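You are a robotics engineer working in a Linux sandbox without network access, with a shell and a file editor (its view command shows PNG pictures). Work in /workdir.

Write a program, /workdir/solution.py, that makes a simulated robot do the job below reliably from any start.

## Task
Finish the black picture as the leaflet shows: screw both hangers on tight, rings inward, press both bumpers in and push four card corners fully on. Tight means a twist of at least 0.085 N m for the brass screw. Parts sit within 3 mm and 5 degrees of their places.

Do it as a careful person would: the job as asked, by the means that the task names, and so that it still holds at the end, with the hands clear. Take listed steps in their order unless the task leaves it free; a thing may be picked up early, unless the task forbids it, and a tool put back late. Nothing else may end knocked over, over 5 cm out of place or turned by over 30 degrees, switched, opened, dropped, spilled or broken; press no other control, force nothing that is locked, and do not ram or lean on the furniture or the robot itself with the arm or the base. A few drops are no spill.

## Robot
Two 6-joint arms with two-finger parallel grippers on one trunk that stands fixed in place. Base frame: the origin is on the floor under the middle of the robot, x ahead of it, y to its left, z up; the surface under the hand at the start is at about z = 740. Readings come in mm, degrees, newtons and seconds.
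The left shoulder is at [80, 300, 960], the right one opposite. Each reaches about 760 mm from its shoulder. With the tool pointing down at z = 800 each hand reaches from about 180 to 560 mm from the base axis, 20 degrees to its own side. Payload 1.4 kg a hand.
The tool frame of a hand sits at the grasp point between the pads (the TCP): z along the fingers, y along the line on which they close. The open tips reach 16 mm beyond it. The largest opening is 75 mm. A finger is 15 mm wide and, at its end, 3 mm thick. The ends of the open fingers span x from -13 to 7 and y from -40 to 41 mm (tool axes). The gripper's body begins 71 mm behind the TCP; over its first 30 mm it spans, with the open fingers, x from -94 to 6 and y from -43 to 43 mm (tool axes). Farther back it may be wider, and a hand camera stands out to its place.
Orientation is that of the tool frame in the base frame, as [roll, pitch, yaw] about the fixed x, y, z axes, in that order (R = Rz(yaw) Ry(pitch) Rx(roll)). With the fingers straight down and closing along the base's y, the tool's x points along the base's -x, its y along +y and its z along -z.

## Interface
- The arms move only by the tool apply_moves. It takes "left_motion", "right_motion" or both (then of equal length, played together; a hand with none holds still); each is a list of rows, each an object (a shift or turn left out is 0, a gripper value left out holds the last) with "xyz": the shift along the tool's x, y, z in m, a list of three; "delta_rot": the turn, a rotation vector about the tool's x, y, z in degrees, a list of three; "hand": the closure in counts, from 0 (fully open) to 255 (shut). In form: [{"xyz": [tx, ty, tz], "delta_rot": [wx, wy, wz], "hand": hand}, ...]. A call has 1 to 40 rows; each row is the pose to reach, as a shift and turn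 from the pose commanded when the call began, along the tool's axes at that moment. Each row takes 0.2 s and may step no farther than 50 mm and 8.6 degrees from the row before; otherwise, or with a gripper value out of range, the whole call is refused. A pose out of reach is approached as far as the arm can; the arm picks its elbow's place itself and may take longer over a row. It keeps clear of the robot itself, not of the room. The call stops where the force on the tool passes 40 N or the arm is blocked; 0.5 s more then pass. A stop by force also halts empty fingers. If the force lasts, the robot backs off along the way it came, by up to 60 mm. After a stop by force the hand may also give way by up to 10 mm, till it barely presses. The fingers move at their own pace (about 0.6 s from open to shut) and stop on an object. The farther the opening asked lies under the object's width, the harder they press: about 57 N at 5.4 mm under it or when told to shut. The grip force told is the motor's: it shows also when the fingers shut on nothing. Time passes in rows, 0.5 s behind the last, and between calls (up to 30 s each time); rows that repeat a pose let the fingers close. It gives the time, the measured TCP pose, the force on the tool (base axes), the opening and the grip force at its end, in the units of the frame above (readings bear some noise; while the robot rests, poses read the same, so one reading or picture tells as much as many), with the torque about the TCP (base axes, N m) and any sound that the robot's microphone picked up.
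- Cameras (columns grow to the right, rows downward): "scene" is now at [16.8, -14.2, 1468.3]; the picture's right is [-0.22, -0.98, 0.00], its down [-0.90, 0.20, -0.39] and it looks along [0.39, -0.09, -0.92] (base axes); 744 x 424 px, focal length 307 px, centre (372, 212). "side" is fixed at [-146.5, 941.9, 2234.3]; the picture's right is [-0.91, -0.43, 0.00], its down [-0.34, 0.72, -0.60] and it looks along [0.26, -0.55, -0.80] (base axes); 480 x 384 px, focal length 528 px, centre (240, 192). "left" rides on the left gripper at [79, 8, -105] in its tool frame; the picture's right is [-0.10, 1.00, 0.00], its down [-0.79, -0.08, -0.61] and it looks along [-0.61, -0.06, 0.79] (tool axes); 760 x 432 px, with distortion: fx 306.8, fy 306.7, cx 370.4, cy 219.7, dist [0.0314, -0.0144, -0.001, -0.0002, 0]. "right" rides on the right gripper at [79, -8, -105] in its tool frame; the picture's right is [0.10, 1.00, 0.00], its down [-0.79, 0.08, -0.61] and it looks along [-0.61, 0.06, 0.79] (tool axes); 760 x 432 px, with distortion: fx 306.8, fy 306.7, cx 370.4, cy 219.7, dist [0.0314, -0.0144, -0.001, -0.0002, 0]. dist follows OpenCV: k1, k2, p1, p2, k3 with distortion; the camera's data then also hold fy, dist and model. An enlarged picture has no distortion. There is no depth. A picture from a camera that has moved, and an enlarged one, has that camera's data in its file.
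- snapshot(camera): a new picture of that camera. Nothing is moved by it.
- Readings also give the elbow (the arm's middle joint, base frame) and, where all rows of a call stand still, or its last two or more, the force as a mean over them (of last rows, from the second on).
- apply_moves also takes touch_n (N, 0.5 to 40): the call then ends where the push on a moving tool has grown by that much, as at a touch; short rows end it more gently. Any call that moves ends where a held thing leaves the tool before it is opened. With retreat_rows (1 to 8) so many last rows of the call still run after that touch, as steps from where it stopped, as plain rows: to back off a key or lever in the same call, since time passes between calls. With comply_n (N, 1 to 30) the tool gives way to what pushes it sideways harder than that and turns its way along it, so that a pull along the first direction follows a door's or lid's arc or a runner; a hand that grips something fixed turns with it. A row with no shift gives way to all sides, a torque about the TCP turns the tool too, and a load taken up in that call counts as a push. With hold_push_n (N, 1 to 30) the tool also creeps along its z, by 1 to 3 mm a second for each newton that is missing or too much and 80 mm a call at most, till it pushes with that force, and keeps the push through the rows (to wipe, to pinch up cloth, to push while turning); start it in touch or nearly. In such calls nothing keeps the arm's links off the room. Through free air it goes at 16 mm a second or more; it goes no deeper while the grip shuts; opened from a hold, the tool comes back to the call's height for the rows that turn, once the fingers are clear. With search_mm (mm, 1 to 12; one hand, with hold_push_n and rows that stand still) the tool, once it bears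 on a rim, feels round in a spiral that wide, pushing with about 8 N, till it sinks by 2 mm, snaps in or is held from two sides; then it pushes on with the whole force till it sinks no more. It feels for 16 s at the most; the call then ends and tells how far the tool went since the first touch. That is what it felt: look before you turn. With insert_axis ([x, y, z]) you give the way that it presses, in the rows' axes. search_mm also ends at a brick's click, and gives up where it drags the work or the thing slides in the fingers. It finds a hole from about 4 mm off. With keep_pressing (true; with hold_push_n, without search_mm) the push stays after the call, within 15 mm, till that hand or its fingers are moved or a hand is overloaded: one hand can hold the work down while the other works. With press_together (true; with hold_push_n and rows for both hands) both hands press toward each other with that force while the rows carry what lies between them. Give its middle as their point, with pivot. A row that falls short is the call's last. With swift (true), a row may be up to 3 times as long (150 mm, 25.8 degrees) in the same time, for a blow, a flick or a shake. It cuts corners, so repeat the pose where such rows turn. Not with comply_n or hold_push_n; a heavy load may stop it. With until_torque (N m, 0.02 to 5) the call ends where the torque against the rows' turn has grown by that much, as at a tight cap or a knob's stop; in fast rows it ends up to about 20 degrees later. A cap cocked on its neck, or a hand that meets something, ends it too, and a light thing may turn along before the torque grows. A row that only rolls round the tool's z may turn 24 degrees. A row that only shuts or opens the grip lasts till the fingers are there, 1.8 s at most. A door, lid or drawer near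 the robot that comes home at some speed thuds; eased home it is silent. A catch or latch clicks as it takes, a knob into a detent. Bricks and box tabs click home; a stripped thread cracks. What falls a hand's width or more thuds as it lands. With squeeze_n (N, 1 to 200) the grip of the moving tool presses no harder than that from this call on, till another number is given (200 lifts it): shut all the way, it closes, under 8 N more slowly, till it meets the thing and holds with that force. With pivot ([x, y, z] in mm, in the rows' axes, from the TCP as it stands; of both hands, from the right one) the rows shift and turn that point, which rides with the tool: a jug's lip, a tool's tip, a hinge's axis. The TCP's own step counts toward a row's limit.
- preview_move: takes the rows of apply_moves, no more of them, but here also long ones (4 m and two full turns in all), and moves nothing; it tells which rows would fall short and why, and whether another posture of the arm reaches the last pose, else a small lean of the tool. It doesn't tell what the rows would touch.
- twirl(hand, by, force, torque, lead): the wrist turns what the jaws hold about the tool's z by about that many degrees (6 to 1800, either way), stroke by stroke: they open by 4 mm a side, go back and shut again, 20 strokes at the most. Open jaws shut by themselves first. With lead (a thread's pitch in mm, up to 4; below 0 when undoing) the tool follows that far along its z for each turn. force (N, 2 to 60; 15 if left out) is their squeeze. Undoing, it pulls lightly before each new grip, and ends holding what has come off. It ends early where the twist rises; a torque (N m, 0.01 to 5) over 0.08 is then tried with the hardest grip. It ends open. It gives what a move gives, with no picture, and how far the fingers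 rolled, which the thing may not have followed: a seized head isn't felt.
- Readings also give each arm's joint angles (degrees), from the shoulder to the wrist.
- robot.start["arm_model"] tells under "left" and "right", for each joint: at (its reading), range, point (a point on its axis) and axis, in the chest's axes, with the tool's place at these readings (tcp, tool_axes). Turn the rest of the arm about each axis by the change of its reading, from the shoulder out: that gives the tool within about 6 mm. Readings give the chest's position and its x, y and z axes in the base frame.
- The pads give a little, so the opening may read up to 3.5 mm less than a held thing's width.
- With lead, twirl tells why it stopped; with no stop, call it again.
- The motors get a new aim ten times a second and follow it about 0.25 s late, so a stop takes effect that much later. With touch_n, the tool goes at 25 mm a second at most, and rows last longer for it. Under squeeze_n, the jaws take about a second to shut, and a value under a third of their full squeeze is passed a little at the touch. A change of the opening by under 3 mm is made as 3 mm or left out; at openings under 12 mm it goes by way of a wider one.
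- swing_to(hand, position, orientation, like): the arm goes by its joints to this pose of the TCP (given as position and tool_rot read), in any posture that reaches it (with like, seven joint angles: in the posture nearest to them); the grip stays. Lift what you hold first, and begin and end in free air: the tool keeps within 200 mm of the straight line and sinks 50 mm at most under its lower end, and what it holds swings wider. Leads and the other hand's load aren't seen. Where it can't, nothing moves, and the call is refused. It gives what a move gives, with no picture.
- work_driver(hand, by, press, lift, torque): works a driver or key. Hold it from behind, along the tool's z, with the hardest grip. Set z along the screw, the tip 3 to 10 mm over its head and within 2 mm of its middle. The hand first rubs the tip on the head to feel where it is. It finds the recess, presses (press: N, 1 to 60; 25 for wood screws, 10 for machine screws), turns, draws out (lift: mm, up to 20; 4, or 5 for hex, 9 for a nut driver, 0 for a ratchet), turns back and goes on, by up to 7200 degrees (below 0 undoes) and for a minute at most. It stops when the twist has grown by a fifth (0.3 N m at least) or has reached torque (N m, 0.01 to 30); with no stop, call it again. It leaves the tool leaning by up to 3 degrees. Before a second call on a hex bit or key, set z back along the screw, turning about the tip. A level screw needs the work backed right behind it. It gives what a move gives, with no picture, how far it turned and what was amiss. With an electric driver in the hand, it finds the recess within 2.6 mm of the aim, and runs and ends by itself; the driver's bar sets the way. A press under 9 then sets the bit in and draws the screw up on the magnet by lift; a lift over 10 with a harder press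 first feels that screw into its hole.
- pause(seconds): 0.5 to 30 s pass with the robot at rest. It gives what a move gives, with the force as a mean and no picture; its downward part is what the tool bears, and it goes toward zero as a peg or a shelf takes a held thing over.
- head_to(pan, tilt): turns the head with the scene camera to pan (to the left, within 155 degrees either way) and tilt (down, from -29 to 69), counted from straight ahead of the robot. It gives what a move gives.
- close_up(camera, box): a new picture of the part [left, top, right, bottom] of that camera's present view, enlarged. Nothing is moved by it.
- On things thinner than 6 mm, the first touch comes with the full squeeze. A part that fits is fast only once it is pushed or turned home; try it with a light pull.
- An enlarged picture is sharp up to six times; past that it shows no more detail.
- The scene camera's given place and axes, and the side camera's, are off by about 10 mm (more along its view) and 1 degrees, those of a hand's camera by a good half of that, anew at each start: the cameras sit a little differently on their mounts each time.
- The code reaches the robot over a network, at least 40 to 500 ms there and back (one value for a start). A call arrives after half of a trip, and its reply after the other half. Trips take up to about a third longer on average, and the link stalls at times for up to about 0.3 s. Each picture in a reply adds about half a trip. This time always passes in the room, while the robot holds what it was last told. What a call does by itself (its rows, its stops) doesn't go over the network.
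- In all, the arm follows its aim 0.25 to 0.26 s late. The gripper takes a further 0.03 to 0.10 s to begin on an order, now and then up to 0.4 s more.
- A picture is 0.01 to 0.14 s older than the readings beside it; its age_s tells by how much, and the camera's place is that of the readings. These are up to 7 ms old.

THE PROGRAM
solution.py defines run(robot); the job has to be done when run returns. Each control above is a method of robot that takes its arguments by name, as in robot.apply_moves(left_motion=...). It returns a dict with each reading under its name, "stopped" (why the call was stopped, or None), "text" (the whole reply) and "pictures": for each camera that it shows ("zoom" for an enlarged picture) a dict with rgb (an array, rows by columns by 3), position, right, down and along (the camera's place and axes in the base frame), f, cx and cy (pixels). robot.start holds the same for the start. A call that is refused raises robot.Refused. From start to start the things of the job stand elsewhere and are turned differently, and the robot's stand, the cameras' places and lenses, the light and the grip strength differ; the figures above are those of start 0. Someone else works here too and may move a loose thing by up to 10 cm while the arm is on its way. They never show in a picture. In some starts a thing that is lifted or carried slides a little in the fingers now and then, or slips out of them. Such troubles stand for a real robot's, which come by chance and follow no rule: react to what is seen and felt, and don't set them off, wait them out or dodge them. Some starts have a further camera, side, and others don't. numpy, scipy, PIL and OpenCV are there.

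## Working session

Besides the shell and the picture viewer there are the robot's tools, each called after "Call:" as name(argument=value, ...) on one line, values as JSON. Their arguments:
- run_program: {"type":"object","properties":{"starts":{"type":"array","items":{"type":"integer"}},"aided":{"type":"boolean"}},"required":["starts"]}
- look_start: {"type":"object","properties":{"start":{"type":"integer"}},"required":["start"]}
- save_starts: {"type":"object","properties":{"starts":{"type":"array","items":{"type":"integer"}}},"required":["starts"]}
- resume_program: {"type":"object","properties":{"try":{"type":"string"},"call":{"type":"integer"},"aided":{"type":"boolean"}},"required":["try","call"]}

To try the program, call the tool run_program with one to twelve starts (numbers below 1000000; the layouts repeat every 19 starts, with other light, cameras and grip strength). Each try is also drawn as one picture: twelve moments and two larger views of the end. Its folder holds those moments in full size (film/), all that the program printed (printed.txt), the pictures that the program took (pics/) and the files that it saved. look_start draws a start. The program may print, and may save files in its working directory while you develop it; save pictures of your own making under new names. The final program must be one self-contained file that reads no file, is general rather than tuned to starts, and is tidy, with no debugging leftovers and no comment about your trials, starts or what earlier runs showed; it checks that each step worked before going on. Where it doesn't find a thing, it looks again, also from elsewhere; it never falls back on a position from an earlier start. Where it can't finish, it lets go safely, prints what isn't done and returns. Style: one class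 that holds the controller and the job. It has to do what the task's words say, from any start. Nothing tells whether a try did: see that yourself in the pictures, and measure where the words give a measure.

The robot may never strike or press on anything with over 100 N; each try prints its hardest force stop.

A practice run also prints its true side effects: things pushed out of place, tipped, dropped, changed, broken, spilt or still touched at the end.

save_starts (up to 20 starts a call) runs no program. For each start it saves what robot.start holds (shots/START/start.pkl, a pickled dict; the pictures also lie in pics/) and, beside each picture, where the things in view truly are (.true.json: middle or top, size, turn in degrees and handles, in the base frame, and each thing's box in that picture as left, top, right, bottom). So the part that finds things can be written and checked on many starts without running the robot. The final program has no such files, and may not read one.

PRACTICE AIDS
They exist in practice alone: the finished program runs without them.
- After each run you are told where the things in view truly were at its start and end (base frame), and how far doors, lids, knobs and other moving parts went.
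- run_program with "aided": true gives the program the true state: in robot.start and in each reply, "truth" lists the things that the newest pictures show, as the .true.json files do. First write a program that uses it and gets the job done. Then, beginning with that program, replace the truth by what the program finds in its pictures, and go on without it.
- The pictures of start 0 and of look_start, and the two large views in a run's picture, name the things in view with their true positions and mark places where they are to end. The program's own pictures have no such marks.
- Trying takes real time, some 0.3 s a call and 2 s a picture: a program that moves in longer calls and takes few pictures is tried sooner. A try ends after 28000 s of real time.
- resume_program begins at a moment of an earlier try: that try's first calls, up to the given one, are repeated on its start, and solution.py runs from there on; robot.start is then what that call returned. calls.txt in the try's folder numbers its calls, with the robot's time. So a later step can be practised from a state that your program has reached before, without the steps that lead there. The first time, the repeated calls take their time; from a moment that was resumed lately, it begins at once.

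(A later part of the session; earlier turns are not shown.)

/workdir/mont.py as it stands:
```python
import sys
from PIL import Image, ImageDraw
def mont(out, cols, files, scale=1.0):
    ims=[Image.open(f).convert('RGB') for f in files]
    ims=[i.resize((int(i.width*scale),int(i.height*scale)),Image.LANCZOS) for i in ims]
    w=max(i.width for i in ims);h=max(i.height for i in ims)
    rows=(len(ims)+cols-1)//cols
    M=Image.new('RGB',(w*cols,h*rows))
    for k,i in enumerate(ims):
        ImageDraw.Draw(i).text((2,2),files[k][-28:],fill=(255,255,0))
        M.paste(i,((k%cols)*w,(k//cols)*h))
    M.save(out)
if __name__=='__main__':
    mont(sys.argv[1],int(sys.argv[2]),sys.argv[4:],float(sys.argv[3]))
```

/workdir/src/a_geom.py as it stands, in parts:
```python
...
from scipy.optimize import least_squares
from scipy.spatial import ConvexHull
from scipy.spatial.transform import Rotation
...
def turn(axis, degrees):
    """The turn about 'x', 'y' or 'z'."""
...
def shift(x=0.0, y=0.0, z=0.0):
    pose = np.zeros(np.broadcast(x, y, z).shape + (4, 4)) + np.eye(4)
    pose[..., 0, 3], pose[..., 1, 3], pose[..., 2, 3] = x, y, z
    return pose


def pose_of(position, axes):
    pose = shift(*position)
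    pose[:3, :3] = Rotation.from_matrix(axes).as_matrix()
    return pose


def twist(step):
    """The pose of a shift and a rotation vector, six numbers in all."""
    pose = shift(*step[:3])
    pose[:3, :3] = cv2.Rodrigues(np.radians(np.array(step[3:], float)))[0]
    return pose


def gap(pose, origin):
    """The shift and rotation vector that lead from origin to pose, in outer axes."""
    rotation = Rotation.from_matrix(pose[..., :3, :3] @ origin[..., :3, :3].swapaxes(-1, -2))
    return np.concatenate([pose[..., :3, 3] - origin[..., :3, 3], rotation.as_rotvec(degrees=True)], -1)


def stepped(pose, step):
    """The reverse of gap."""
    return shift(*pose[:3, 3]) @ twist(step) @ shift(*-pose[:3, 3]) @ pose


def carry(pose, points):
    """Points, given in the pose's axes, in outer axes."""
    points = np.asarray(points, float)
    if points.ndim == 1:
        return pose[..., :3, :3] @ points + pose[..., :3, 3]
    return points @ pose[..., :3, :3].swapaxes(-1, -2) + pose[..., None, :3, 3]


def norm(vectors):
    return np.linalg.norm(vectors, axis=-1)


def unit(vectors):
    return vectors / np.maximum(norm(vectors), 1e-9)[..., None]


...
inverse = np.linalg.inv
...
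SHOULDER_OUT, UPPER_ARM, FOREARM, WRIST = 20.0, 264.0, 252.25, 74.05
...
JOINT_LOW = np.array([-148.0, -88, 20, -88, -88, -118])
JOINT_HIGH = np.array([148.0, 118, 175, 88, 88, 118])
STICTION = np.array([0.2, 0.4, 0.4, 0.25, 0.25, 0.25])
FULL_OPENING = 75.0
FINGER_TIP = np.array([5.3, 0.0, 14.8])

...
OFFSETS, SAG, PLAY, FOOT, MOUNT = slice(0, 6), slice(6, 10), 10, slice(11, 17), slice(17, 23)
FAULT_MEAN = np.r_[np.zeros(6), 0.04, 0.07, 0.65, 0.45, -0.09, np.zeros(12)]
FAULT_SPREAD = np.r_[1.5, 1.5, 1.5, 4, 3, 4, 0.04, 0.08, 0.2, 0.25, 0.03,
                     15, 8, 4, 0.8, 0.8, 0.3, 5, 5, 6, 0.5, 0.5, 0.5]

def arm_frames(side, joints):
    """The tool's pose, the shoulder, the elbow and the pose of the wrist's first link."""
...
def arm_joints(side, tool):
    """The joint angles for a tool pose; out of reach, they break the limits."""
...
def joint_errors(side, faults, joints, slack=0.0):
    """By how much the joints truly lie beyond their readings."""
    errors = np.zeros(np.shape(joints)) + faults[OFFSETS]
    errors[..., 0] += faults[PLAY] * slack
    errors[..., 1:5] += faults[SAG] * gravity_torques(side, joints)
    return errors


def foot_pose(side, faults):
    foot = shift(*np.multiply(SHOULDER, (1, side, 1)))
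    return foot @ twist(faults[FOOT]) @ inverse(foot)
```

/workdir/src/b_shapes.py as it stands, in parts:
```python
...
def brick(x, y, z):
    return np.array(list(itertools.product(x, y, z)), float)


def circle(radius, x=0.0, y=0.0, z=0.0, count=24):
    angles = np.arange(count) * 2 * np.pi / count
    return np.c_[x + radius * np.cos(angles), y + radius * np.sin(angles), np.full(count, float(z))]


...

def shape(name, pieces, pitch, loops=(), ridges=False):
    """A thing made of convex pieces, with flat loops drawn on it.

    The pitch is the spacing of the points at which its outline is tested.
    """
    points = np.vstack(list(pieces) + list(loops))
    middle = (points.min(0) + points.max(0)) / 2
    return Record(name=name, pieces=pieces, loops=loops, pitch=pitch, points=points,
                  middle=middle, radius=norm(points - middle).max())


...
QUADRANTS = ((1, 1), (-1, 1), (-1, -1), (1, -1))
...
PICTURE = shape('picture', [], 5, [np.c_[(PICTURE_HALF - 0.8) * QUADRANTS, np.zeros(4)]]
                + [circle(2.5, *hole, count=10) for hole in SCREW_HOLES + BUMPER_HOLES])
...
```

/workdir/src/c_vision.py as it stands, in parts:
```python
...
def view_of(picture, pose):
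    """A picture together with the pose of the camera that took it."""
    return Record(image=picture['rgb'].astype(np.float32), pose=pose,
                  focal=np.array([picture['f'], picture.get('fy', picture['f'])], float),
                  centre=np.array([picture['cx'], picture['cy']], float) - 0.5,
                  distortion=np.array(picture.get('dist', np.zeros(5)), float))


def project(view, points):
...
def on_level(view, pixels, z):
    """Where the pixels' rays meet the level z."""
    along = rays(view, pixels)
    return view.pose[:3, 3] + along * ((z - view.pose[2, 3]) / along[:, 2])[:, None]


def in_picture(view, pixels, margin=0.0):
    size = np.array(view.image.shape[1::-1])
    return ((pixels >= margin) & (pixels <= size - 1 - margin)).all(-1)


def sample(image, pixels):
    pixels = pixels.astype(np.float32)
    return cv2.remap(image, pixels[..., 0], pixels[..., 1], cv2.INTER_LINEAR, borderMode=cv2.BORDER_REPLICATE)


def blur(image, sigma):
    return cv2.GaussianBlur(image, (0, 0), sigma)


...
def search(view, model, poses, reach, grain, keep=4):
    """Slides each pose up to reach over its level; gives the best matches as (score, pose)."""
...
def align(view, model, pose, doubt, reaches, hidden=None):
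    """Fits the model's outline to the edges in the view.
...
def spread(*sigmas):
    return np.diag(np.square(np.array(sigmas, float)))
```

View /workdir/pics/m1.png

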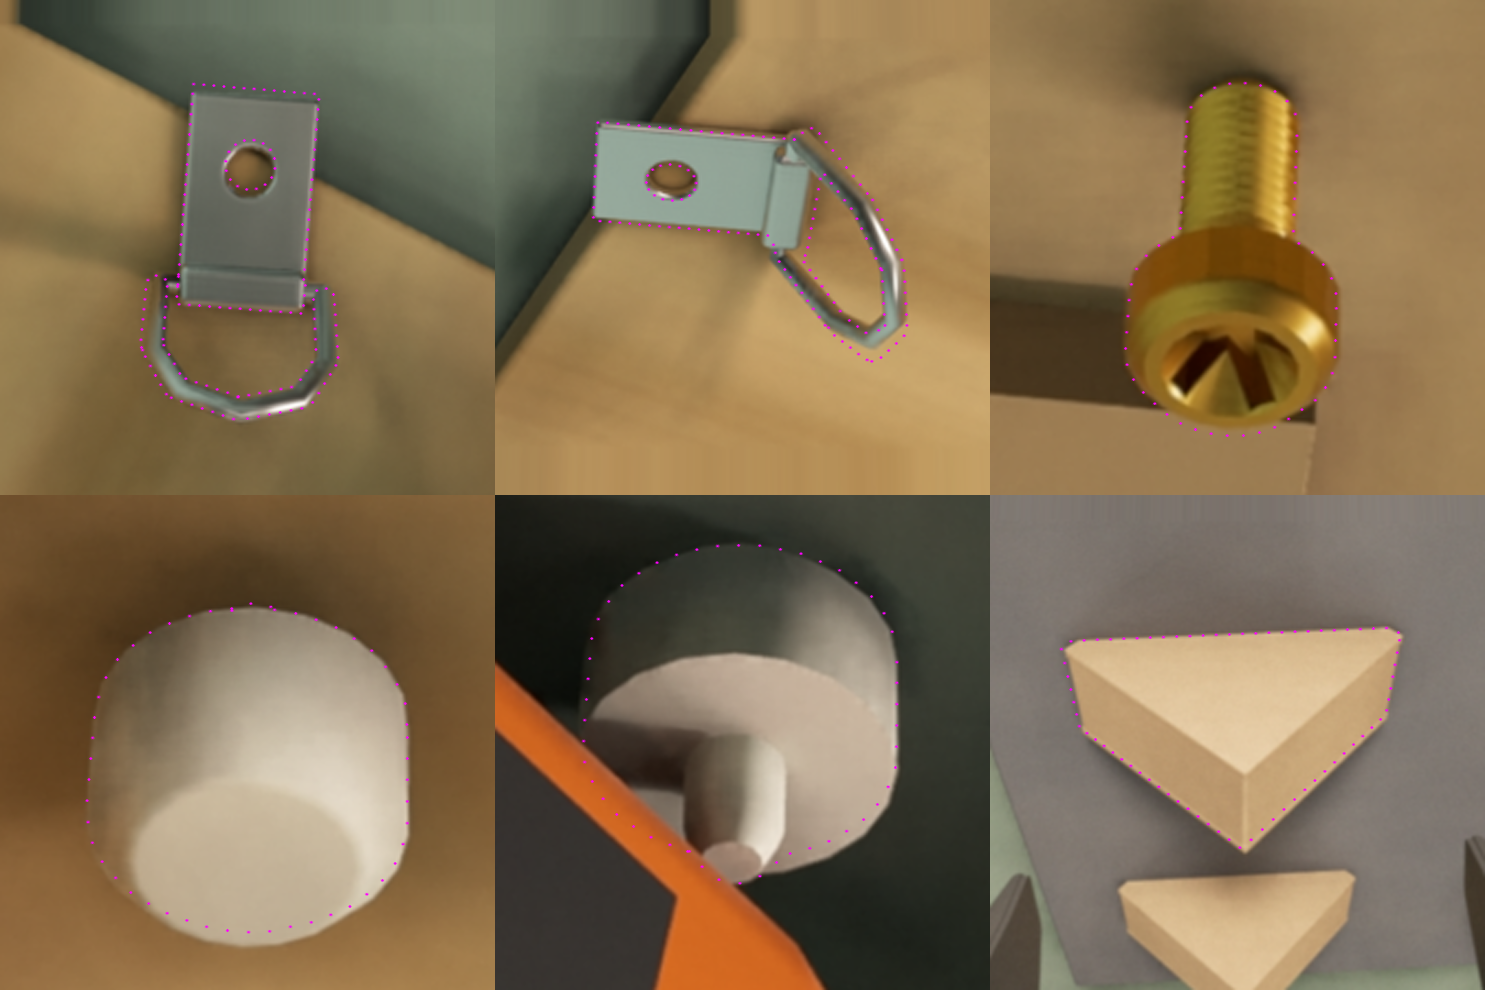

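```bash
cd /workdir; cat >> src/a_geom.py <<'EOF'
def beads(start, end, count, radius):
    """A row of spheres (x, y, z, radius)."""
    return np.c_[np.linspace(start, end, count), np.full(count, float(radius))]


def hand_spheres(side, opening):
    """Spheres in tool axes that cover the fingers, the gripper and its camera."""
    finger = np.vstack([beads((4.5, 1.5, 13.5), (-5.5, 1.5, 13.5), 3, 2.2), beads((3.5, 2, 7), (-10, 2, 7), 3, 3.2),
                        beads((2.5, 2.5, -1), (-16, 2.5, -1), 3, 4.5), beads((1, 3.5, -12), (-24, 3.5, -12), 3, 6.5),
                        beads((-2, 6, -28), (-36, 6, -28), 3, 10), beads((-5, 10, -52), (-55, 10, -52), 3, 16)])
    finger[:, 1] += opening / 2
    body = [beads((x, -32, -86), (x, 32, -86), 3, 21) for x in (-8, -44, -80)]
    camera = (83, 8 * side, -110)
    return np.vstack([finger, finger * (1, -1, 1, 1), *body, beads((-44, 0, -115), (-44, 0, -175), 3, 38),
                      beads((10, 0, -130), camera, 3, 13), beads(camera, camera, 1, 26)])


EOF
sed -i 's/15, 8, 4, 0.8, 0.8, 0.3, 5, 5, 6/20, 16, 4, 0.8, 0.8, 0.3, 5, 5, 6/' src/a_geom.py
sed -i 's/, loops=(), ridges=False)/, loops=())/' src/b_shapes.py
python3 - <<'EOF'
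s=open('/workdir/src/b_shapes.py').read().rstrip()+'''
PARTS_BOARD = shape('parts board', [brick((-130, 130), (-110, 110), (-11, 0))], 8)
CORNER_BOARD = shape('corner board', [brick((-120, 120), (-110, 110), (-11, 0))], 8)
BLOCK = shape('tool block', [brick((-33, 33), (-54, 54), (0, 70))], 4)
DRIVER = shape('driver', [np.vstack([circle(radius, 15 * x, 15 * y, z, 12) for x, y in QUADRANTS
                                     for radius, z in ((2, 94), (6, 98), (6, 216), (2, 220))])], 4)


'''
open('/workdir/src/b_shapes.py','w').write(s)
EOF
cat > src/d_motion.py <<'EOF'
class PictureFitter:
    """The robot's controller and the job."""

    def __init__(self, robot):
        self.robot = robot
        self.reply = robot.start
        self.arms = [self.new_arm('right', -1), self.new_arm('left', 1)]
        self.boxes = {}
        self.parts = []
        self.picture = None
        self.scene_pose = None
        self.take_in(robot.start)

    # ------------------------------------------------------------ readings

    def new_arm(self, name, side):
        picture = self.robot.start['pictures'].get(name) or self.robot.snapshot(camera=name)['pictures'][name]
        read = self.read_pose(name)
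        return Record(name=name, side=side, mount=inverse(read) @ self.given_pose(picture),
                      faults=FAULT_MEAN.copy(), sightings=[], finger_sighting=None, calibrated=False,
                      aim=arm_joints(side, read), slack=np.zeros(6), stiction=STICTION.copy(), held=None, grip=None)

    @staticmethod
    def given_pose(picture):
        return pose_of(picture['position'], np.c_[picture['right'], picture['down'], picture['along']])

    def read_pose(self, name):
        axes = Rotation.from_euler('xyz', self.reply[name + '_tool_rot'], degrees=True).as_matrix()
        return pose_of(self.reply[name + '_position'], axes)

    def take_in(self, reply):
        self.reply = reply
        for arm in self.arms:
            arm.joints = arm_joints(arm.side, self.read_pose(arm.name))
            arm.opening = reply[arm.name + '_grip_width']
            arm.force = np.array(reply[arm.name + '_contact_force'])

    def other(self, arm):
        return self.arms[arm is self.arms[0]]

    def tool(self, arm, joints=None, faults=None, slack=0.0):
        """Where the tool truly is at these joint readings, by default the present ones."""
        faults = arm.faults if faults is None else faults
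        if joints is None:
            joints, slack = arm.joints, arm.slack[0]
        true = joints + joint_errors(arm.side, faults, joints, slack)
        return foot_pose(arm.side, faults) @ arm_frames(arm.side, true)[0]

    def camera(self, arm):
        """The true pose of the hand's camera in tool axes."""
        return arm.mount @ twist(arm.faults[MOUNT])

    def joints_for(self, arm, tool):
        """The joint readings at which the tool truly has this pose."""
        true = arm_joints(arm.side, inverse(foot_pose(arm.side, arm.faults)) @ tool)
        return true - joint_errors(arm.side, arm.faults, true - joint_errors(arm.side, arm.faults, true))

    # ------------------------------------------------------------ free space

    def set_box(self, name, pose, low, high):
        low, high = np.array(low, float), np.array(high, float)
        self.boxes[name] = (inverse(pose @ shift(*(low + high) / 2)), (high - low) / 2)

    @staticmethod
    def box_distance(box, points):
        beyond = np.abs(points @ box[0][:3, :3].T + box[0][:3, 3]) - box[1]
        outside = np.maximum(beyond, 0)
        deepest = np.maximum(np.maximum(beyond[..., 0], beyond[..., 1]), beyond[..., 2])
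        return np.sqrt(np.einsum('...i,...i', outside, outside)) + np.minimum(deepest, 0)

    @staticmethod
    def limit_margin(joints):
        return np.minimum(joints - JOINT_LOW, JOINT_HIGH - joints).min(-1)

    def spheres(self, arm, joints, opening=None):
        """Centres and radii of spheres over the hand, the wrist and, as the last seven, the forearm."""
        tool, _, elbow, wrist = arm_frames(arm.side, joints + joint_errors(arm.side, arm.faults, joints))
        hand = hand_spheres(arm.side, arm.opening if opening is None else opening)
        motors = np.array([(0, 0, 0, 48), (45, 0, -35, 38), (55, 0, -WRIST, 42)])
        forearm = np.linspace(elbow, wrist[..., :3, 3], 7, endpoint=False, axis=-2)
        centres = np.concatenate([carry(tool, hand[:, :3]), carry(wrist, motors[:, :3]), forearm], -2)
        return centres, np.r_[hand[:, 3], motors[:, 3], 55, 50, np.full(5, 42)]

    def clearance(self, arm, joints, opening=None, ignore=(), loaded=False):
        """For each row of joints, how far the arm keeps from everything known; below 0 it doesn't fit."""
        joints = np.atleast_2d(joints)
        result = np.full(len(joints), -99.0)
        valid = np.flatnonzero(self.limit_margin(joints) > 0)
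        if len(valid) == 0:
            return result
        joints = joints[valid]
        centres, radii = self.spheres(arm, joints, opening)
        room = (self.box_distance(SHELF, centres) - radii).min(1)
        _, shoulder, elbow, _ = arm_frames(arm.side, joints)
        bulk = np.flatnonzero(radii[:-7] > 9)
        for point in [shoulder - (0, 0, 55), *np.linspace(shoulder, elbow, 5)]:
            room = np.minimum(room, (norm(centres[:, bulk] - point[:, None]) - radii[bulk] - 48).min(1))
        bulk = np.flatnonzero(radii > 9)
        for point, radius in zip(*self.spheres(self.other(arm), self.other(arm).joints)):
            if radius > 25:
                room = np.minimum(room, (norm(centres[:, bulk] - point) - radii[bulk] - radius - 45).min(1))
        centres = carry(foot_pose(arm.side, arm.faults), centres)
        if loaded and arm.held:
            load = arm.held.model.spheres
            centres = np.concatenate([centres, carry(self.tool(arm, joints) @ arm.grip, load[:, :3])], 1)
            radii = np.r_[radii, load[:, 3]]
        for name, box in self.boxes.items():
            near = np.flatnonzero(self.box_distance(box, centres[:, [0, 46, -10, -4]]).min(1) < 170)
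            if name not in ignore and len(near):
                room[near] = np.minimum(room[near], (self.box_distance(box, centres[near]) - radii).min(1))
        result[valid] = room
        return result

    def in_sight(self, eyes, point, ignore=()):
        """Which of the eyes see the point past everything known."""
        line = np.linspace(point + 12 * unit(eyes - point), eyes, 40, axis=-2)
        boxes = [SHELF] + [box for name, box in self.boxes.items() if name not in ignore]
        return np.min([self.box_distance(box, line).min(-1) for box in boxes], 0) > 3

    def plan_path(self, arm, goal):
        """Joint waypoints from here to the goal that keep well clear of everything known."""
        ends = np.clip([arm.joints, goal], JOINT_LOW + 0.1, JOINT_HIGH - 0.1)
        end_tools = self.tool(arm, ends)
        end_room = self.clearance(arm, ends, loaded=True)
        random = np.random.default_rng(0)
        for margin, count in ((18, 60), (12, 200), (5, 400)):
            margin += 0 if arm.calibrated else 25
            lifted = self.joints_for(arm, shift(z=np.array([25.0, 60, 120]))[:, None] @ end_tools).reshape(-1, 6)
            drawn = self.joints_for(arm, end_tools @ shift(z=np.array([-40.0, -100]))[:, None]).reshape(-1, 6)
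            between = ends[0] + (ends[1] - ends[0]) * random.random((count, 6))
            between += random.normal((0, -12, 0, 0, 0, 0), (15, 25, 30, 30, 20, 20), (count, 6)) * random.random((count, 1))
            nodes = np.vstack([lifted, drawn, between])
            free = (self.limit_margin(nodes) > 2) & (self.clearance(arm, nodes, loaded=True) > margin)
            nodes = np.vstack([ends, nodes[free]])
            cost = norm((nodes[:, None] - nodes) * (1.3, 1.2, 1, 1, 1, 1)) + 5
            cost[np.diag_indices(len(nodes))] = 0
            passed = set()
            for _ in range(400):
                before = dijkstra(cost, indices=0, return_predecessors=True)[1]
                route = [1]
                while route[0] > 0:
                    route.insert(0, before[route[0]])
                if route[0] < 0:
                    break
                legs = [leg for leg in zip(route, route[1:]) if leg not in passed]
                if not legs:
                    return nodes[route]
                a, b = legs[-1]
                leg = np.linspace(nodes[a], nodes[b], int(cost[a, b] / 2.5) + 2)
                away = norm(self.tool(arm, leg)[:, None, :3, 3] - end_tools[:, :3, 3])
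                wanted = np.minimum(margin, (end_room - 1.5 + 0.12 * away).min(1))
                if (self.clearance(arm, leg, loaded=True) >= wanted).all():
                    passed.add((a, b))
                else:
                    cost[a, b] = cost[b, a] = 0
        return None

    # ------------------------------------------------------------ moving

    def send(self, arm, aims, opening=None, **options):
        """Plays joint aims as rows. Tells whether they all ran."""
        aims = np.clip(aims, JOINT_LOW + 0.3, JOINT_HIGH - 0.3)
        for first in range(0, len(aims), 40):
            batch = aims[first:first + 40]
            poses = inverse(arm_frames(arm.side, arm.aim)[0]) @ arm_frames(arm.side, batch)[0]
            rows = [{'xyz': (step[:3] / 1000).tolist(), 'delta_rot': step[3:].tolist()}
                    for step in gap(poses, np.eye(4)).round(4)]
            if opening is not None:
                rows[0]['hand'] = round(255 * (1 - opening / FULL_OPENING))
            self.take_in(self.robot.apply_moves(**{arm.name + '_motion': rows}, **options))
            if self.reply['stopped'] or 'out of reach' in self.reply['text']:
                arm.aim, arm.slack = arm.joints, np.zeros(6)
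                return False
            arm.aim = batch[-1]
        return True

    def rows_along(self, arm, waypoints, stride):
        """Joint rows along the waypoints that start and end gently, stride mm apart at the most."""
        fine = np.vstack([np.linspace(a, b, 30) for a, b in zip(waypoints, waypoints[1:])])
        poses = arm_frames(arm.side, fine)[0]
        steps = gap(poses[1:], poses[:-1])
        spent = np.r_[0, np.cumsum(np.maximum(norm(steps[:, :3]) / stride, norm(steps[:, 3:]) / min(7, stride / 2)))]
        ease = min(0.4, spent[-1] / 4)
        marks = np.linspace(ease, spent[-1] - ease, int(np.ceil(spent[-1] - 2 * ease)) + 1)
        marks = np.r_[marks, spent[-1]] if spent[-1] > 1 else spent[-1:]
        return np.array([np.interp(marks, spent, column) for column in fine.T]).T

    def follow(self, arm, rows, opening=None, touching=False):
        """Takes the joints through the rows, aiming ahead of each joint by its friction."""
        slacks, slack, before = [], arm.slack, arm.joints
        for row in rows:
            slack, before = np.where(np.abs(row - before) > 0.015, np.sign(row - before), slack), row
            slacks.append(slack)
        aims = rows + np.array(slacks) * arm.stiction
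        lead_in = self.rows_along(arm, [arm.aim, aims[0]], 40)[:-1]
        reversed_by = slack - arm.slack
        if not self.send(arm, np.vstack([lead_in, aims]), opening):
            return False
        arm.slack = slack
        lag = rows[-1] - arm.joints
        if not touching and np.abs(lag).max() < 3:
            arm.stiction = np.clip(arm.stiction + 0.03 * np.clip(lag, -0.4, 0.4) * reversed_by, 0.08, 0.8)
            arm.aim = arm.joints + slack * arm.stiction
        return True

    def travel(self, arm, goal, opening=None):
        """Goes to the joint goal by a free way."""
        path = self.plan_path(arm, goal)
        return path is not None and self.follow(arm, self.rows_along(arm, path, 36 if arm.held else 42), opening)

    def glide(self, arm, *tools, stride=12.0, opening=None, touching=False):
        """Goes in straight lines through the tool poses."""
        tools = [self.tool(arm), *tools]
        poses = [stepped(a, gap(b, a) * share) for a, b in zip(tools, tools[1:]) for share in (0.25, 0.5, 0.75, 1)]
        path = np.vstack([arm.joints, self.joints_for(arm, np.array(poses))])
        return self.follow(arm, self.rows_along(arm, path, stride), opening, touching)

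    def settle(self, arm, tool, point, tolerance=0.3, weights=(1, 1, 0.6), tries=6):
        """Nudges the tool until its point (tool axes) is where it would be at the given pose.

        Each nudge uses few joints, and by choice those that need not reverse against their friction.
        """
        goal, weights = tool @ shift(*point), np.r_[weights, 0.25, 0.25, 0.25]
        for attempt in range(tries + 1):
            error = gap(goal, self.tool(arm) @ shift(*point)) * weights
            if (norm(error[:3]) < tolerance and norm(error[3:]) < 0.4) or attempt == tries:
                break
            poses = self.tool(arm, arm.joints + np.vstack([np.zeros(6), 0.1 * np.eye(6)])) @ shift(*point)
            slopes = (gap(poses[1:], poses[0]) * weights * 10).T
            choices = []
            for used in itertools.product((0, 1), repeat=6):
                part = slopes * used
                nudge = np.linalg.solve(part.T @ part + 0.05 * np.eye(6), part.T @ error)
                risk = np.where(nudge * arm.slack < 0, 0.06, 0.015) * norm(part.T)
                choices.append((norm(part @ nudge - error)**2 + risk @ risk + 0.05 * nudge @ nudge, tuple(nudge)))
            nudge = np.array(min(choices[1:])[1])
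            self.follow(arm, self.rows_along(arm, [arm.joints, arm.joints + nudge], 8))
        return norm(error[:3])

    def set_jaws(self, arm, opening, squeeze=200.0):
        self.send(arm, np.array([arm.aim] * 2), opening, squeeze_n=squeeze)

    def park(self, arm):
        """Folds the arm away, out of the scene camera's view and the other arm's way."""
        rest = np.array([52.0 * arm.side, -22, 112, 84, 0, -20 * arm.side])
        return np.abs(arm.joints - rest).max() < 4 or self.travel(arm, rest) or self.travel(arm, rest)

EOF
python3 - <<'EOF'
s=open('/workdir/src/a_geom.py').read()
s=s.replace("from scipy.spatial import ConvexHull","from scipy.sparse.csgraph import dijkstra\nfrom scipy.spatial import ConvexHull")
s=s.replace("FINGER_TIP = np.array([5.3, 0.0, 14.8])","SHELF = (shift(20, 0, -850), np.array([195.0, 440, 22]))")
open('/workdir/src/a_geom.py','w').write(s)
s=open('/workdir/src/b_shapes.py').read()
s=s.replace("""    return Record(name=name, pieces=pieces, loops=loops, pitch=pitch, points=points,
                  middle=middle, radius=norm(points - middle).max())""","""    spheres = np.c_[points, np.ones(len(points))][::1 + len(points) // 20]
    return Record(name=name, pieces=pieces, loops=loops, pitch=pitch, points=points, spheres=spheres,
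                  middle=middle, radius=norm(points - middle).max())""")
s=s.rstrip()+'''
FINGER_END = np.array([(6.3, 0, -6), (6.3, 0, 13.2), (4.5, 0, 15), (-5.3, 0, 15), (-24, 0, -6),
                       (5.8, 6, -6), (5.8, 2.3, 13), (4.2, 1.8, 14.7), (-5.3, 1.8, 14.7), (-22, 4, -6)])
FINGERS = shape('fingers', [(FINGER_END + (0, FULL_OPENING / 2, 0)) * (1, sign, 1) for sign in (1, -1)], 0.5)


'''
open('/workdir/src/b_shapes.py','w').write(s)
EOF
cat > src/e_look.py <<'EOF'
    # ------------------------------------------------------------ cameras

    def look(self, arm=None, points=None):
        """A view from the hand's camera or, with no arm, the scene camera; enlarged round the points."""
        name = arm.name if arm else 'scene'
        pose = self.tool(arm) @ self.camera(arm) if arm else self.scene_pose
        if points is None:
            picture = self.lenses[name] = self.robot.snapshot(camera=name)['pictures'][name]
            return view_of(picture, self.given_pose(picture) if pose is None else pose)
        whole = view_of(self.lenses[name], pose)
        pixels, size = project(whole, points), np.array(whole.image.shape[1::-1])
        half = size / 2 * np.clip((np.ptp(pixels, axis=0) / size).max(), 1 / 6, 0.95)
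        centre = np.clip((pixels.min(0) + pixels.max(0)) / 2, half, size - half)
        box = np.rint(np.r_[centre - half, centre + half]).astype(int).tolist()
        return view_of(self.robot.close_up(camera=name, box=box)['pictures']['zoom'], pose)

    def look_at(self, arm, point, reach):
        return self.look(arm, point + reach * np.vstack([np.eye(3), -np.eye(3), 0.58 * brick(*[(-1, 1)] * 3)]))

    def viewpoints(self, arm, point, distances, rise, ignore=()):
        """Free joint postures at which the hand's camera sees the point, rise degrees above its axis."""
        bearing, slope, roll, distance = (grid.ravel() for grid in np.meshgrid(
            np.arange(-180.0, 180, 20), np.arange(0.0, 66, 13), (-25.0, 0, 25), distances))
        cameras = (shift(*point) @ turn('z', bearing) @ turn('x', 180 - slope) @ turn('z', roll)
                   @ shift(z=-distance) @ turn('x', -rise))
        joints = self.joints_for(arm, cameras @ inverse(self.camera(arm)))
        good = np.flatnonzero(self.limit_margin(joints) > 5)
        good = good[self.clearance(arm, joints[good]) > (12 if arm.calibrated else 45)]
        good = good[self.in_sight(cameras[good, :3, 3], point, ignore)]
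        return joints[good], cameras[good]

    @staticmethod
    def effort(arm, joints):
        return norm(joints - arm.joints)

    # ------------------------------------------------------------ calibration

    def sight_picture(self, arm):
        """Measures where the hand's camera sees the picture, and corrects the arm's model by it."""
        view, pose = self.look(arm), self.picture
        doubt, reaches = spread(5, 5, 5, 1.5, 1.5, 1.5), (6, 3, 2)
        if len(arm.sightings) < 3:
            guesses = [stepped(pose, (0, 0, z, 0, 0, yaw)) for z in range(-24, 25, 12) for yaw in range(-9, 10, 3)]
            starts = [match[1] for match in search(view, PICTURE, guesses, 60, 3.0, 5)]
            doubt, reaches = spread(20, 20, 20, 6, 6, 6), (12, 8, 5, 3, 2)
        else:
            starts = [pose]
        fit = max((align(view, PICTURE, start, doubt, reaches) for start in starts), key=lambda fit: fit.score)
        if fit.score < 0.5 or fit.seen < 0.3:
            return False
        arm.sightings.append(Record(joints=arm.joints, slack=arm.slack[0], seen=inverse(view.pose) @ fit.pose,
                                    place=self.picture, weight=whitener(fit.doubt + ARM_SCATTER)))
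        self.fit_faults(arm)
        return True

    def sight_fingers(self, arm):
        """Measures where the hand's camera sees its own open fingertips."""
        view = self.look(arm, carry(self.tool(arm), brick((-5, 15), (-58, 58), (0, 20))))
        view.pose = arm.mount
        starts = search(view, FINGERS, [shift(z=z) for z in np.arange(-14.0, 15, 2)], 24, 0.5, 3)
        fit = max((align(view, FINGERS, start, spread(8, 8, 8, 1, 1, 1), (8, 5, 3, 2)) for _, start in starts),
                  key=lambda fit: fit.score)
        if fit.score > 0.4:
            arm.finger_sighting = Record(seen=inverse(arm.mount) @ fit.pose,
                                         weight=whitener(fit.doubt + spread(0.05, 0.05, 0.05, 0.2, 0.2, 0.2)))
            self.fit_faults(arm)

    def fit_faults(self, arm):
        joints, slack, seen, place, weight = (np.array([getattr(sighting, key) for sighting in arm.sightings])
                                              for key in ('joints', 'slack', 'seen', 'place', 'weight'))

        def misfit(faults):
            mount = arm.mount @ twist(faults[MOUNT])
            errors = gap(self.tool(arm, joints, faults, slack) @ mount @ seen, place)
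            parts = [np.einsum('nij,nj->ni', weight, errors).ravel(), (faults - FAULT_MEAN) / FAULT_SPREAD]
            if arm.finger_sighting:
                parts.append(arm.finger_sighting.weight @ gap(mount @ arm.finger_sighting.seen, np.eye(4)))
            return np.concatenate(parts)

        arm.faults = least_squares(misfit, arm.faults, x_scale=FAULT_SPREAD, loss='soft_l1', f_scale=2.5,
                                   ftol=1e-4, max_nfev=30).x

    def calibrate(self, arm):
        """Learns the arm's faults from views of the picture in postures as unlike as may be."""
        self.park(self.other(arm))
        visited = []
        for _ in range(12):
            joints, cameras = self.viewpoints(arm, self.picture[:3, 3], (250.0, 310.0), 12)
            if visited:
                novelty = norm((joints[:, None] - visited) * (2, 1.5, 1, 1, 1.5, 0.7)).min(1)
                merit = np.minimum(novelty, 90) - 0.2 * self.effort(arm, joints)
            else:
                merit = -self.effort(arm, joints) - 200 * cameras[:, 2, 2]
            visited.append(joints[merit.argmax()])
            if self.travel(arm, visited[-1], FULL_OPENING) and self.sight_picture(arm) and not arm.finger_sighting:
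                self.sight_fingers(arm)
            arm.calibrated = len(arm.sightings) >= 3 and bool(arm.finger_sighting)
            if len(arm.sightings) >= 6 and arm.calibrated:
                break
        return arm.calibrated

EOF
cat >> src/c_vision.py <<'EOF'
def whitener(doubt):
    return inverse(np.linalg.cholesky(doubt))


def plan_view(view, z, low, high, grain):
    """The level z as seen from above, with the place of each pixel."""
    x, y = np.meshgrid(np.arange(low[0], high[0], grain), np.arange(low[1], high[1], grain))
    places = np.dstack([x, y, np.full(x.shape, z)])
    pixels = project(view, places)
    return sample(view.image, pixels) * in_picture(view, pixels)[..., None], places


def tints(image):
    """How much redder than green, and how much greener than blue, each pixel is."""
    red, green, blue = np.moveaxis(np.log(image + 8), -1, 0)
    return red - green, green - blue


def patches(mask, opening=0, least=1):
    """The pixels (column, row) of each patch of the mask, the largest first."""
    mask = mask.astype(np.uint8)
    if opening:
        mask = cv2.morphologyEx(mask, cv2.MORPH_OPEN, np.ones((opening, opening), np.uint8))
    _, labels, stats, _ = cv2.connectedComponentsWithStats(mask)
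    return [np.argwhere(labels == label)[:, ::-1] for label in 1 + np.argsort(-stats[1:, 4]) if stats[label, 4] >= least]


ARM_SCATTER = spread(0.35, 0.35, 0.3, 0.12, 0.12, 0.15)


EOF
sed -i "s/        self.boxes = {}/        self.lenses = dict(robot.start['pictures'])\n        self.boxes = {}/" src/d_motion.py
cat > dev/hook.py <<'EOF'


import sys, time, pickle, traceback
np.set_printoptions(precision=2, suppress=True, linewidth=220)
class Spy:
    def __init__(s, robot):
        s._r = robot; s.start = robot.start; s.Refused = robot.Refused; s.n = 0; s.truth = {}; s.clock = robot.start.get('clock', 0); s.things = robot.start.get('truth', [])
    def __getattr__(s, name):
        f = getattr(s._r, name)
        def g(**k):
            r = f(**k); s.n += 1; s.clock = r.get('clock', s.clock)
            if r.get('truth'): s.things = r['truth']
            if name not in ('snapshot', 'close_up'):
                for l in r['text'].split('\n'):
                    if not l.startswith(('left_', 'right_', 'clock', 'chest', 'head', 'left joints', 'right joints')): print(f'   >> #{s.n}', l[:260])
            return r
        return g
VIEWS = []
_look = PictureFitter.look
def look(self, arm=None, points=None):
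    v = _look(self, arm, points); v.index = len(VIEWS)
    VIEWS.append(dict(call=self.robot.n, arm=arm and arm.name, pose=v.pose.copy(), tool=self.tool(arm) if arm else None, opening=arm and arm.opening, by=sys._getframe(1).f_code.co_name, fits=[]))
    return v
PictureFitter.look = look
def state(job):
    return {k: v for k, v in job.__dict__.items() if k not in ('robot', 'reply')}
def checkpoint(job, tag=''):
    pickle.dump(state(job), open(f'state_{job.robot.n}.pkl', 'wb')); print(f'== checkpoint {tag} call {job.robot.n} t={job.robot.clock}')
def tell(job, *names):
    for t in job.robot.things:
        if any(n in t['name'] for n in names): print('   truth', t['name'], t['centre'], t.get('yaw'), t.get('tilt'), t.get('now', ''), t.get('axis', ''))
def run(robot):
    out = sys.stdout; sys.stdout = open('out.txt', 'w', buffering=1); t0 = time.time()
    spy = Spy(robot)
    try: experiment(spy)
    except Exception: traceback.print_exc(file=sys.stdout); print('EXC', file=out)
    print('wall', time.time() - t0, 'cpu', time.process_time(), 'views', len(VIEWS))
    pickle.dump(VIEWS, open('views.pkl', 'wb'))
EOF
cat > dev/e5.py <<'EOF'
def experiment(robot):
    job=PictureFitter(robot)
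    job.take_in(robot.head_to(pan=-6,tilt=60))
    job.set_box('all',np.eye(4),(100,-1000,0),(1500,1000,985))
    for arm in job.arms: print(job.park(arm),arm.joints)
    v=job.look();job.scene_pose=v.pose
    r,g=tints(blur(v.image,1));P=on_level(v,patches((r>.12)&(g>.2),5)[0].mean(0),824)[0];print(P)
    job.look(None,P+brick((-150,150),(-130,130),(0,)))
    job.look(None,P+brick((-150,150),(160,460),(-70,)))
    job.look(None,P+brick((-190,0),(-500,-130),(-70,)))
    job.look(None,P+brick((-20,190),(-500,-130),(-70,)))
    job.look(None,P+brick((30,130),(-410,-280),(-70,160)))
EOF
cat > mk.sh <<'EOF'
#!/bin/bash
cd /workdir; cat src/[a-y]_*.py dev/hook.py "$@" > solution.py; python3 -m py_compile solution.py; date
EOF
chmod +x mk.sh; ./mk.sh dev/e5.py
```

```text
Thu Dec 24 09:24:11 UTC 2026
```

Call:
run_program(starts=[0,3,5,6], aided=true)

```text
start 0: the program ran to its end; ended at 8 s after 9 calls; force stops 0; side effects: none; picture: runs/007_start0/film.png
truly, at the start (base frame, mm): corner protector middle [275.0, 308.0, 754.0], turned 175.0 degrees; corner protector middle [267.0, 208.0, 754.0], turned 175.0 degrees; corner protector middle [382.0, 199.0, 754.0], turned 175.0 degrees; corner protector middle [391.0, 298.0, 754.0], turned 175.0 degrees; strap hanger middle [227.0, -336.0, 762.0], turned 23.0 degrees; strap hanger middle [274.0, -434.0, 762.0], turned 14.0 degrees; brass screw middle [311.0, -306.0, 759.0], turned 37.0 degrees; wall bumper middle [441.0, -325.0, 759.0], turned -62.0 degrees; brass screw middle [408.0, -333.0, 759.0], turned 83.0 degrees; wall bumper middle [249.0, -518.0, 748.0], turned -101.0 degrees; electric cross screwdriver middle [430.0, -410.0, 910.0], turned -90.0 degrees; way bar (green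 end pushed in: it drives in; red: o middle [425.0, -410.0, 859.0], slid to 5.0 (shut -5.0, open 5.0); black picture frame middle [350.0, -66.0, 813.0], turned -90.0 degrees; corner board middle [329.0, 253.0, 745.0], turned -95.0 degrees; electric cross screwdriver shaft middle [430.0, -411.0, 806.0], turned to -0.0 degrees (shut 0.0, open 360.0); picture cradle middle [350.0, -66.0, 777.0], turned -90.0 degrees
truly, at the end (base frame, mm): corner protector middle [275.0, 308.0, 754.0], turned 175.0 degrees; corner protector middle [267.0, 208.0, 754.0], turned 175.0 degrees; corner protector middle [382.0, 199.0, 754.0], turned 175.0 degrees; corner protector middle [391.0, 298.0, 754.0], turned 175.0 degrees; strap hanger middle [227.0, -336.0, 762.0], turned 23.0 degrees; strap hanger middle [274.0, -434.0, 762.0], turned 14.0 degrees; brass screw middle [311.0, -306.0, 759.0], turned 37.0 degrees; wall bumper middle [441.0, -325.0, 759.0], turned -62.0 degrees; brass screw middle [408.0, -333.0, 759.0], turned 83.0 degrees; wall bumper middle [249.0, -518.0, 748.0], turned -101.0 degrees; electric cross screwdriver middle [430.0, -410.0, 910.0], turned -90.0 degrees; way bar (green end pushed in: it drives in; red: o middle [425.0, -410.0, 859.0], slid to 5.0 (shut -5.0, open 5.0); hanger board middle [345.0, -381.0, 748.0], turned -90.0 degrees; corner board middle [329.0, 253.0, 745.0], turned -95.0 degrees; tool block middle [430.0, -411.0, 786.0], turned -90.0 degrees
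truly, parts that move: way bar (green end pushed in: it drives in; red: o slides from -5 (shut) to 5 (open) mm: 5 at the start, 5 to 5 on the way, 5 at the end; electric cross screwdriver shaft turns from 0 (shut) to 360 (open) degrees: -0 at the start, -0 to -0 on the way, -0 at the end

start 3: the program ran to its end; ended at 5 s after 9 calls; force stops 0; side effects: none; picture: runs/007_start3/film.png
truly, at the start (base frame, mm): corner protector middle [481.0, 405.0, 754.0], turned -178.0 degrees; corner protector middle [485.0, 305.0, 754.0], turned -178.0 degrees; corner protector middle [601.0, 309.0, 754.0], turned -178.0 degrees; corner protector middle [597.0, 409.0, 754.0], turned -178.0 degrees; strap hanger middle [392.0, -227.0, 751.0], turned 1.0 degrees; strap hanger middle [486.0, -323.0, 762.0], turned 127.0 degrees; brass screw middle [455.0, -203.0, 759.0], turned 160.0 degrees; wall bumper middle [406.0, -262.0, 748.0], turned 10.0 degrees; brass screw middle [413.0, -301.0, 748.0], turned 65.0 degrees; wall bumper middle [441.0, -419.0, 748.0], turned -169.0 degrees; corner board middle [541.0, 357.0, 745.0], turned -88.0 degrees; electric cross screwdriver middle [630.0, -310.0, 910.0], turned -90.0 degrees; hanger board middle [545.0, -281.0, 748.0], turned -90.0 degrees
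truly, at the end (base frame, mm): corner protector middle [481.0, 405.0, 754.0], turned -178.0 degrees; corner protector middle [485.0, 305.0, 754.0], turned -178.0 degrees; corner protector middle [601.0, 309.0, 754.0], turned -178.0 degrees; corner protector middle [597.0, 409.0, 754.0], turned -178.0 degrees; strap hanger middle [392.0, -227.0, 751.0], turned 1.0 degrees; strap hanger middle [486.0, -323.0, 762.0], turned 127.0 degrees; brass screw middle [455.0, -203.0, 759.0], turned 160.0 degrees; wall bumper middle [406.0, -262.0, 748.0], turned 10.0 degrees; brass screw middle [413.0, -301.0, 748.0], turned 65.0 degrees; wall bumper middle [441.0, -419.0, 748.0], turned -169.0 degrees

start 5: the program ran to its end; ended at 8 s after 9 calls; force stops 0; side effects: none; picture: runs/007_start5/film.png
truly, at the start (base frame, mm): corner protector middle [498.0, 294.0, 754.0], turned 177.0 degrees; corner protector middle [493.0, 195.0, 754.0], turned 177.0 degrees; corner protector middle [609.0, 189.0, 754.0], turned 177.0 degrees; corner protector middle [614.0, 289.0, 754.0], turned 177.0 degrees; strap hanger middle [385.0, -353.0, 751.0], turned 156.0 degrees; strap hanger middle [480.0, -432.0, 762.0], turned -90.0 degrees; brass screw middle [572.0, -299.0, 759.0], turned -37.0 degrees; wall bumper middle [445.0, -346.0, 759.0], turned -121.0 degrees; brass screw middle [498.0, -364.0, 759.0], turned -97.0 degrees; wall bumper middle [453.0, -477.0, 759.0], turned -49.0 degrees; electric cross screwdriver middle [639.0, -426.0, 910.0], turned -90.0 degrees; corner board middle [554.0, 242.0, 745.0], turned -93.0 degrees; hanger board middle [555.0, -397.0, 748.0], turned -90.0 degrees; way bar (green end pushed in: it drives in;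 red: o middle [635.0, -427.0, 859.0], slid to 5.0 (shut -5.0, open 5.0)
truly, at the end (base frame, mm): corner protector middle [498.0, 294.0, 754.0], turned 177.0 degrees; corner protector middle [493.0, 195.0, 754.0], turned 177.0 degrees; corner protector middle [609.0, 189.0, 754.0], turned 177.0 degrees; corner protector middle [614.0, 289.0, 754.0], turned 177.0 degrees; strap hanger middle [385.0, -353.0, 751.0], turned 156.0 degrees; strap hanger middle [480.0, -432.0, 762.0], turned -90.0 degrees; brass screw middle [572.0, -299.0, 759.0], turned -37.0 degrees; wall bumper middle [445.0, -346.0, 759.0], turned -121.0 degrees; brass screw middle [498.0, -364.0, 759.0], turned -97.0 degrees; wall bumper middle [453.0, -477.0, 759.0], turned -49.0 degrees
truly, parts that move: way bar (green end pushed in: it drives in; red: o slides from -5 (shut) to 5 (open) mm: 5 at the start, 5 to 5 on the way, 5 at the end

start 6: the program ran to its end; ended at 10 s after 9 calls; force stops 0; side effects: none; picture: runs/007_start6/film.png
truly, at the start (base frame, mm): corner protector middle [301.0, 246.0, 754.0], turned -179.0 degrees; corner protector middle [303.0, 146.0, 754.0], turned -179.0 degrees; corner protector middle [419.0, 149.0, 754.0], turned -179.0 degrees; corner protector middle [416.0, 249.0, 754.0], turned -179.0 degrees; strap hanger middle [254.0, -409.0, 762.0], turned 90.0 degrees; strap hanger middle [193.0, -391.0, 751.0], turned -180.0 degrees; brass screw middle [347.0, -548.0, 748.0], turned 61.0 degrees; brass screw middle [368.0, -375.0, 759.0], turned 164.0 degrees; wall bumper middle [397.0, -343.0, 759.0], turned -171.0 degrees; electric cross screwdriver middle [430.0, -460.0, 910.0], turned -90.0 degrees; way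 bar (green end pushed in: it drives in; red: o middle [425.0, -460.0, 859.0], slid to 5.0 (shut -5.0, open 5.0); electric cross screwdriver shaft middle [430.0, -461.0, 806.0], turned to -0.0 degrees (shut 0.0, open 360.0); tool block middle [430.0, -461.0, 786.0], turned -90.0 degrees; hanger board middle [345.0, -431.0, 748.0], turned -90.0 degrees; corner board middle [360.0, 197.0, 745.0], turned -89.0 degrees; black picture frame middle [350.0, -116.0, 813.0], turned -90.0 degrees
truly, at the end (base frame, mm): corner protector middle [301.0, 246.0, 754.0], turned -179.0 degrees; corner protector middle [303.0, 146.0, 754.0], turned -179.0 degrees; corner protector middle [419.0, 149.0, 754.0], turned -179.0 degrees; corner protector middle [416.0, 249.0, 754.0], turned -179.0 degrees; strap hanger middle [254.0, -409.0, 762.0], turned 90.0 degrees; strap hanger middle [193.0, -391.0, 751.0], turned -180.0 degrees; brass screw middle [347.0, -548.0, 748.0], turned 61.0 degrees; wall bumper middle [202.0, -462.0, 748.0], turned -49.0 degrees; brass screw middle [368.0, -375.0, 759.0], turned 164.0 degrees; wall bumper middle [397.0, -343.0, 759.0], turned -171.0 degrees; electric cross screwdriver middle [430.0, -460.0, 910.0], turned -90.0 degrees; way bar (green end pushed in: it drives in; red: o middle [425.0, -460.0, 859.0], slid to 5.0 (shut -5.0, open 5.0); hanger board middle [345.0, -431.0, 748.0], turned -90.0 degrees; electric cross screwdriver shaft middle [430.0, -461.0, 806.0], turned to -0.0 degrees (shut 0.0, open 360.0); tool block middle [430.0, -461.0, 786.0], turned -90.0 degrees; black picture frame middle [350.0, -116.0, 813.0], turned -90.0 degrees
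truly, parts that move: way bar (green end pushed in: it drives in; red: o slides from -5 (shut) to 5 (open) mm: 5 at the start, 5 to 5 on the way, 5 at the end; electric cross screwdriver shaft turns from 0 (shut) to 360 (open) degrees: -0 at the start, -0 to -0 on the way, -0 at the end
```

```bash
cd /workdir; cat runs/007*/out.txt; python3 mont.py pics/m1.png 2 1 $(ls runs/007_start6/pics/*.png | grep -v 000_)
```

```text
True [-52.52 -22.36 112.43  83.6   -0.08  20.5 ]
True [ 51.3  -22.44 112.65  83.59   0.1  -19.79]
[251.56 560.28 824.  ]
wall 13.14246654510498 cpu 0.559826375 views 6
True [-51.53 -22.23 111.9   83.94  -0.09  19.22]
True [ 52.51 -21.67 111.62  83.63  -0.25 -20.29]
[230.43  42.21 824.  ]
wall 9.646247386932373 cpu 0.589607824 views 6
True [-52.   -22.19 112.16  83.8    0.14  19.99]
True [ 52.08 -22.16 112.02  83.59   0.2  -19.67]
[251.32  18.71 824.  ]
wall 13.533061027526855 cpu 0.543494836 views 6
True [-52.24 -22.39 112.16  83.84   0.04  20.42]
True [ 52.08 -22.55 112.28  83.88   0.01 -19.96]
[ 338.7  -406.51  824.  ]
wall 14.88708782196045 cpu 0.516336574 views 6
```

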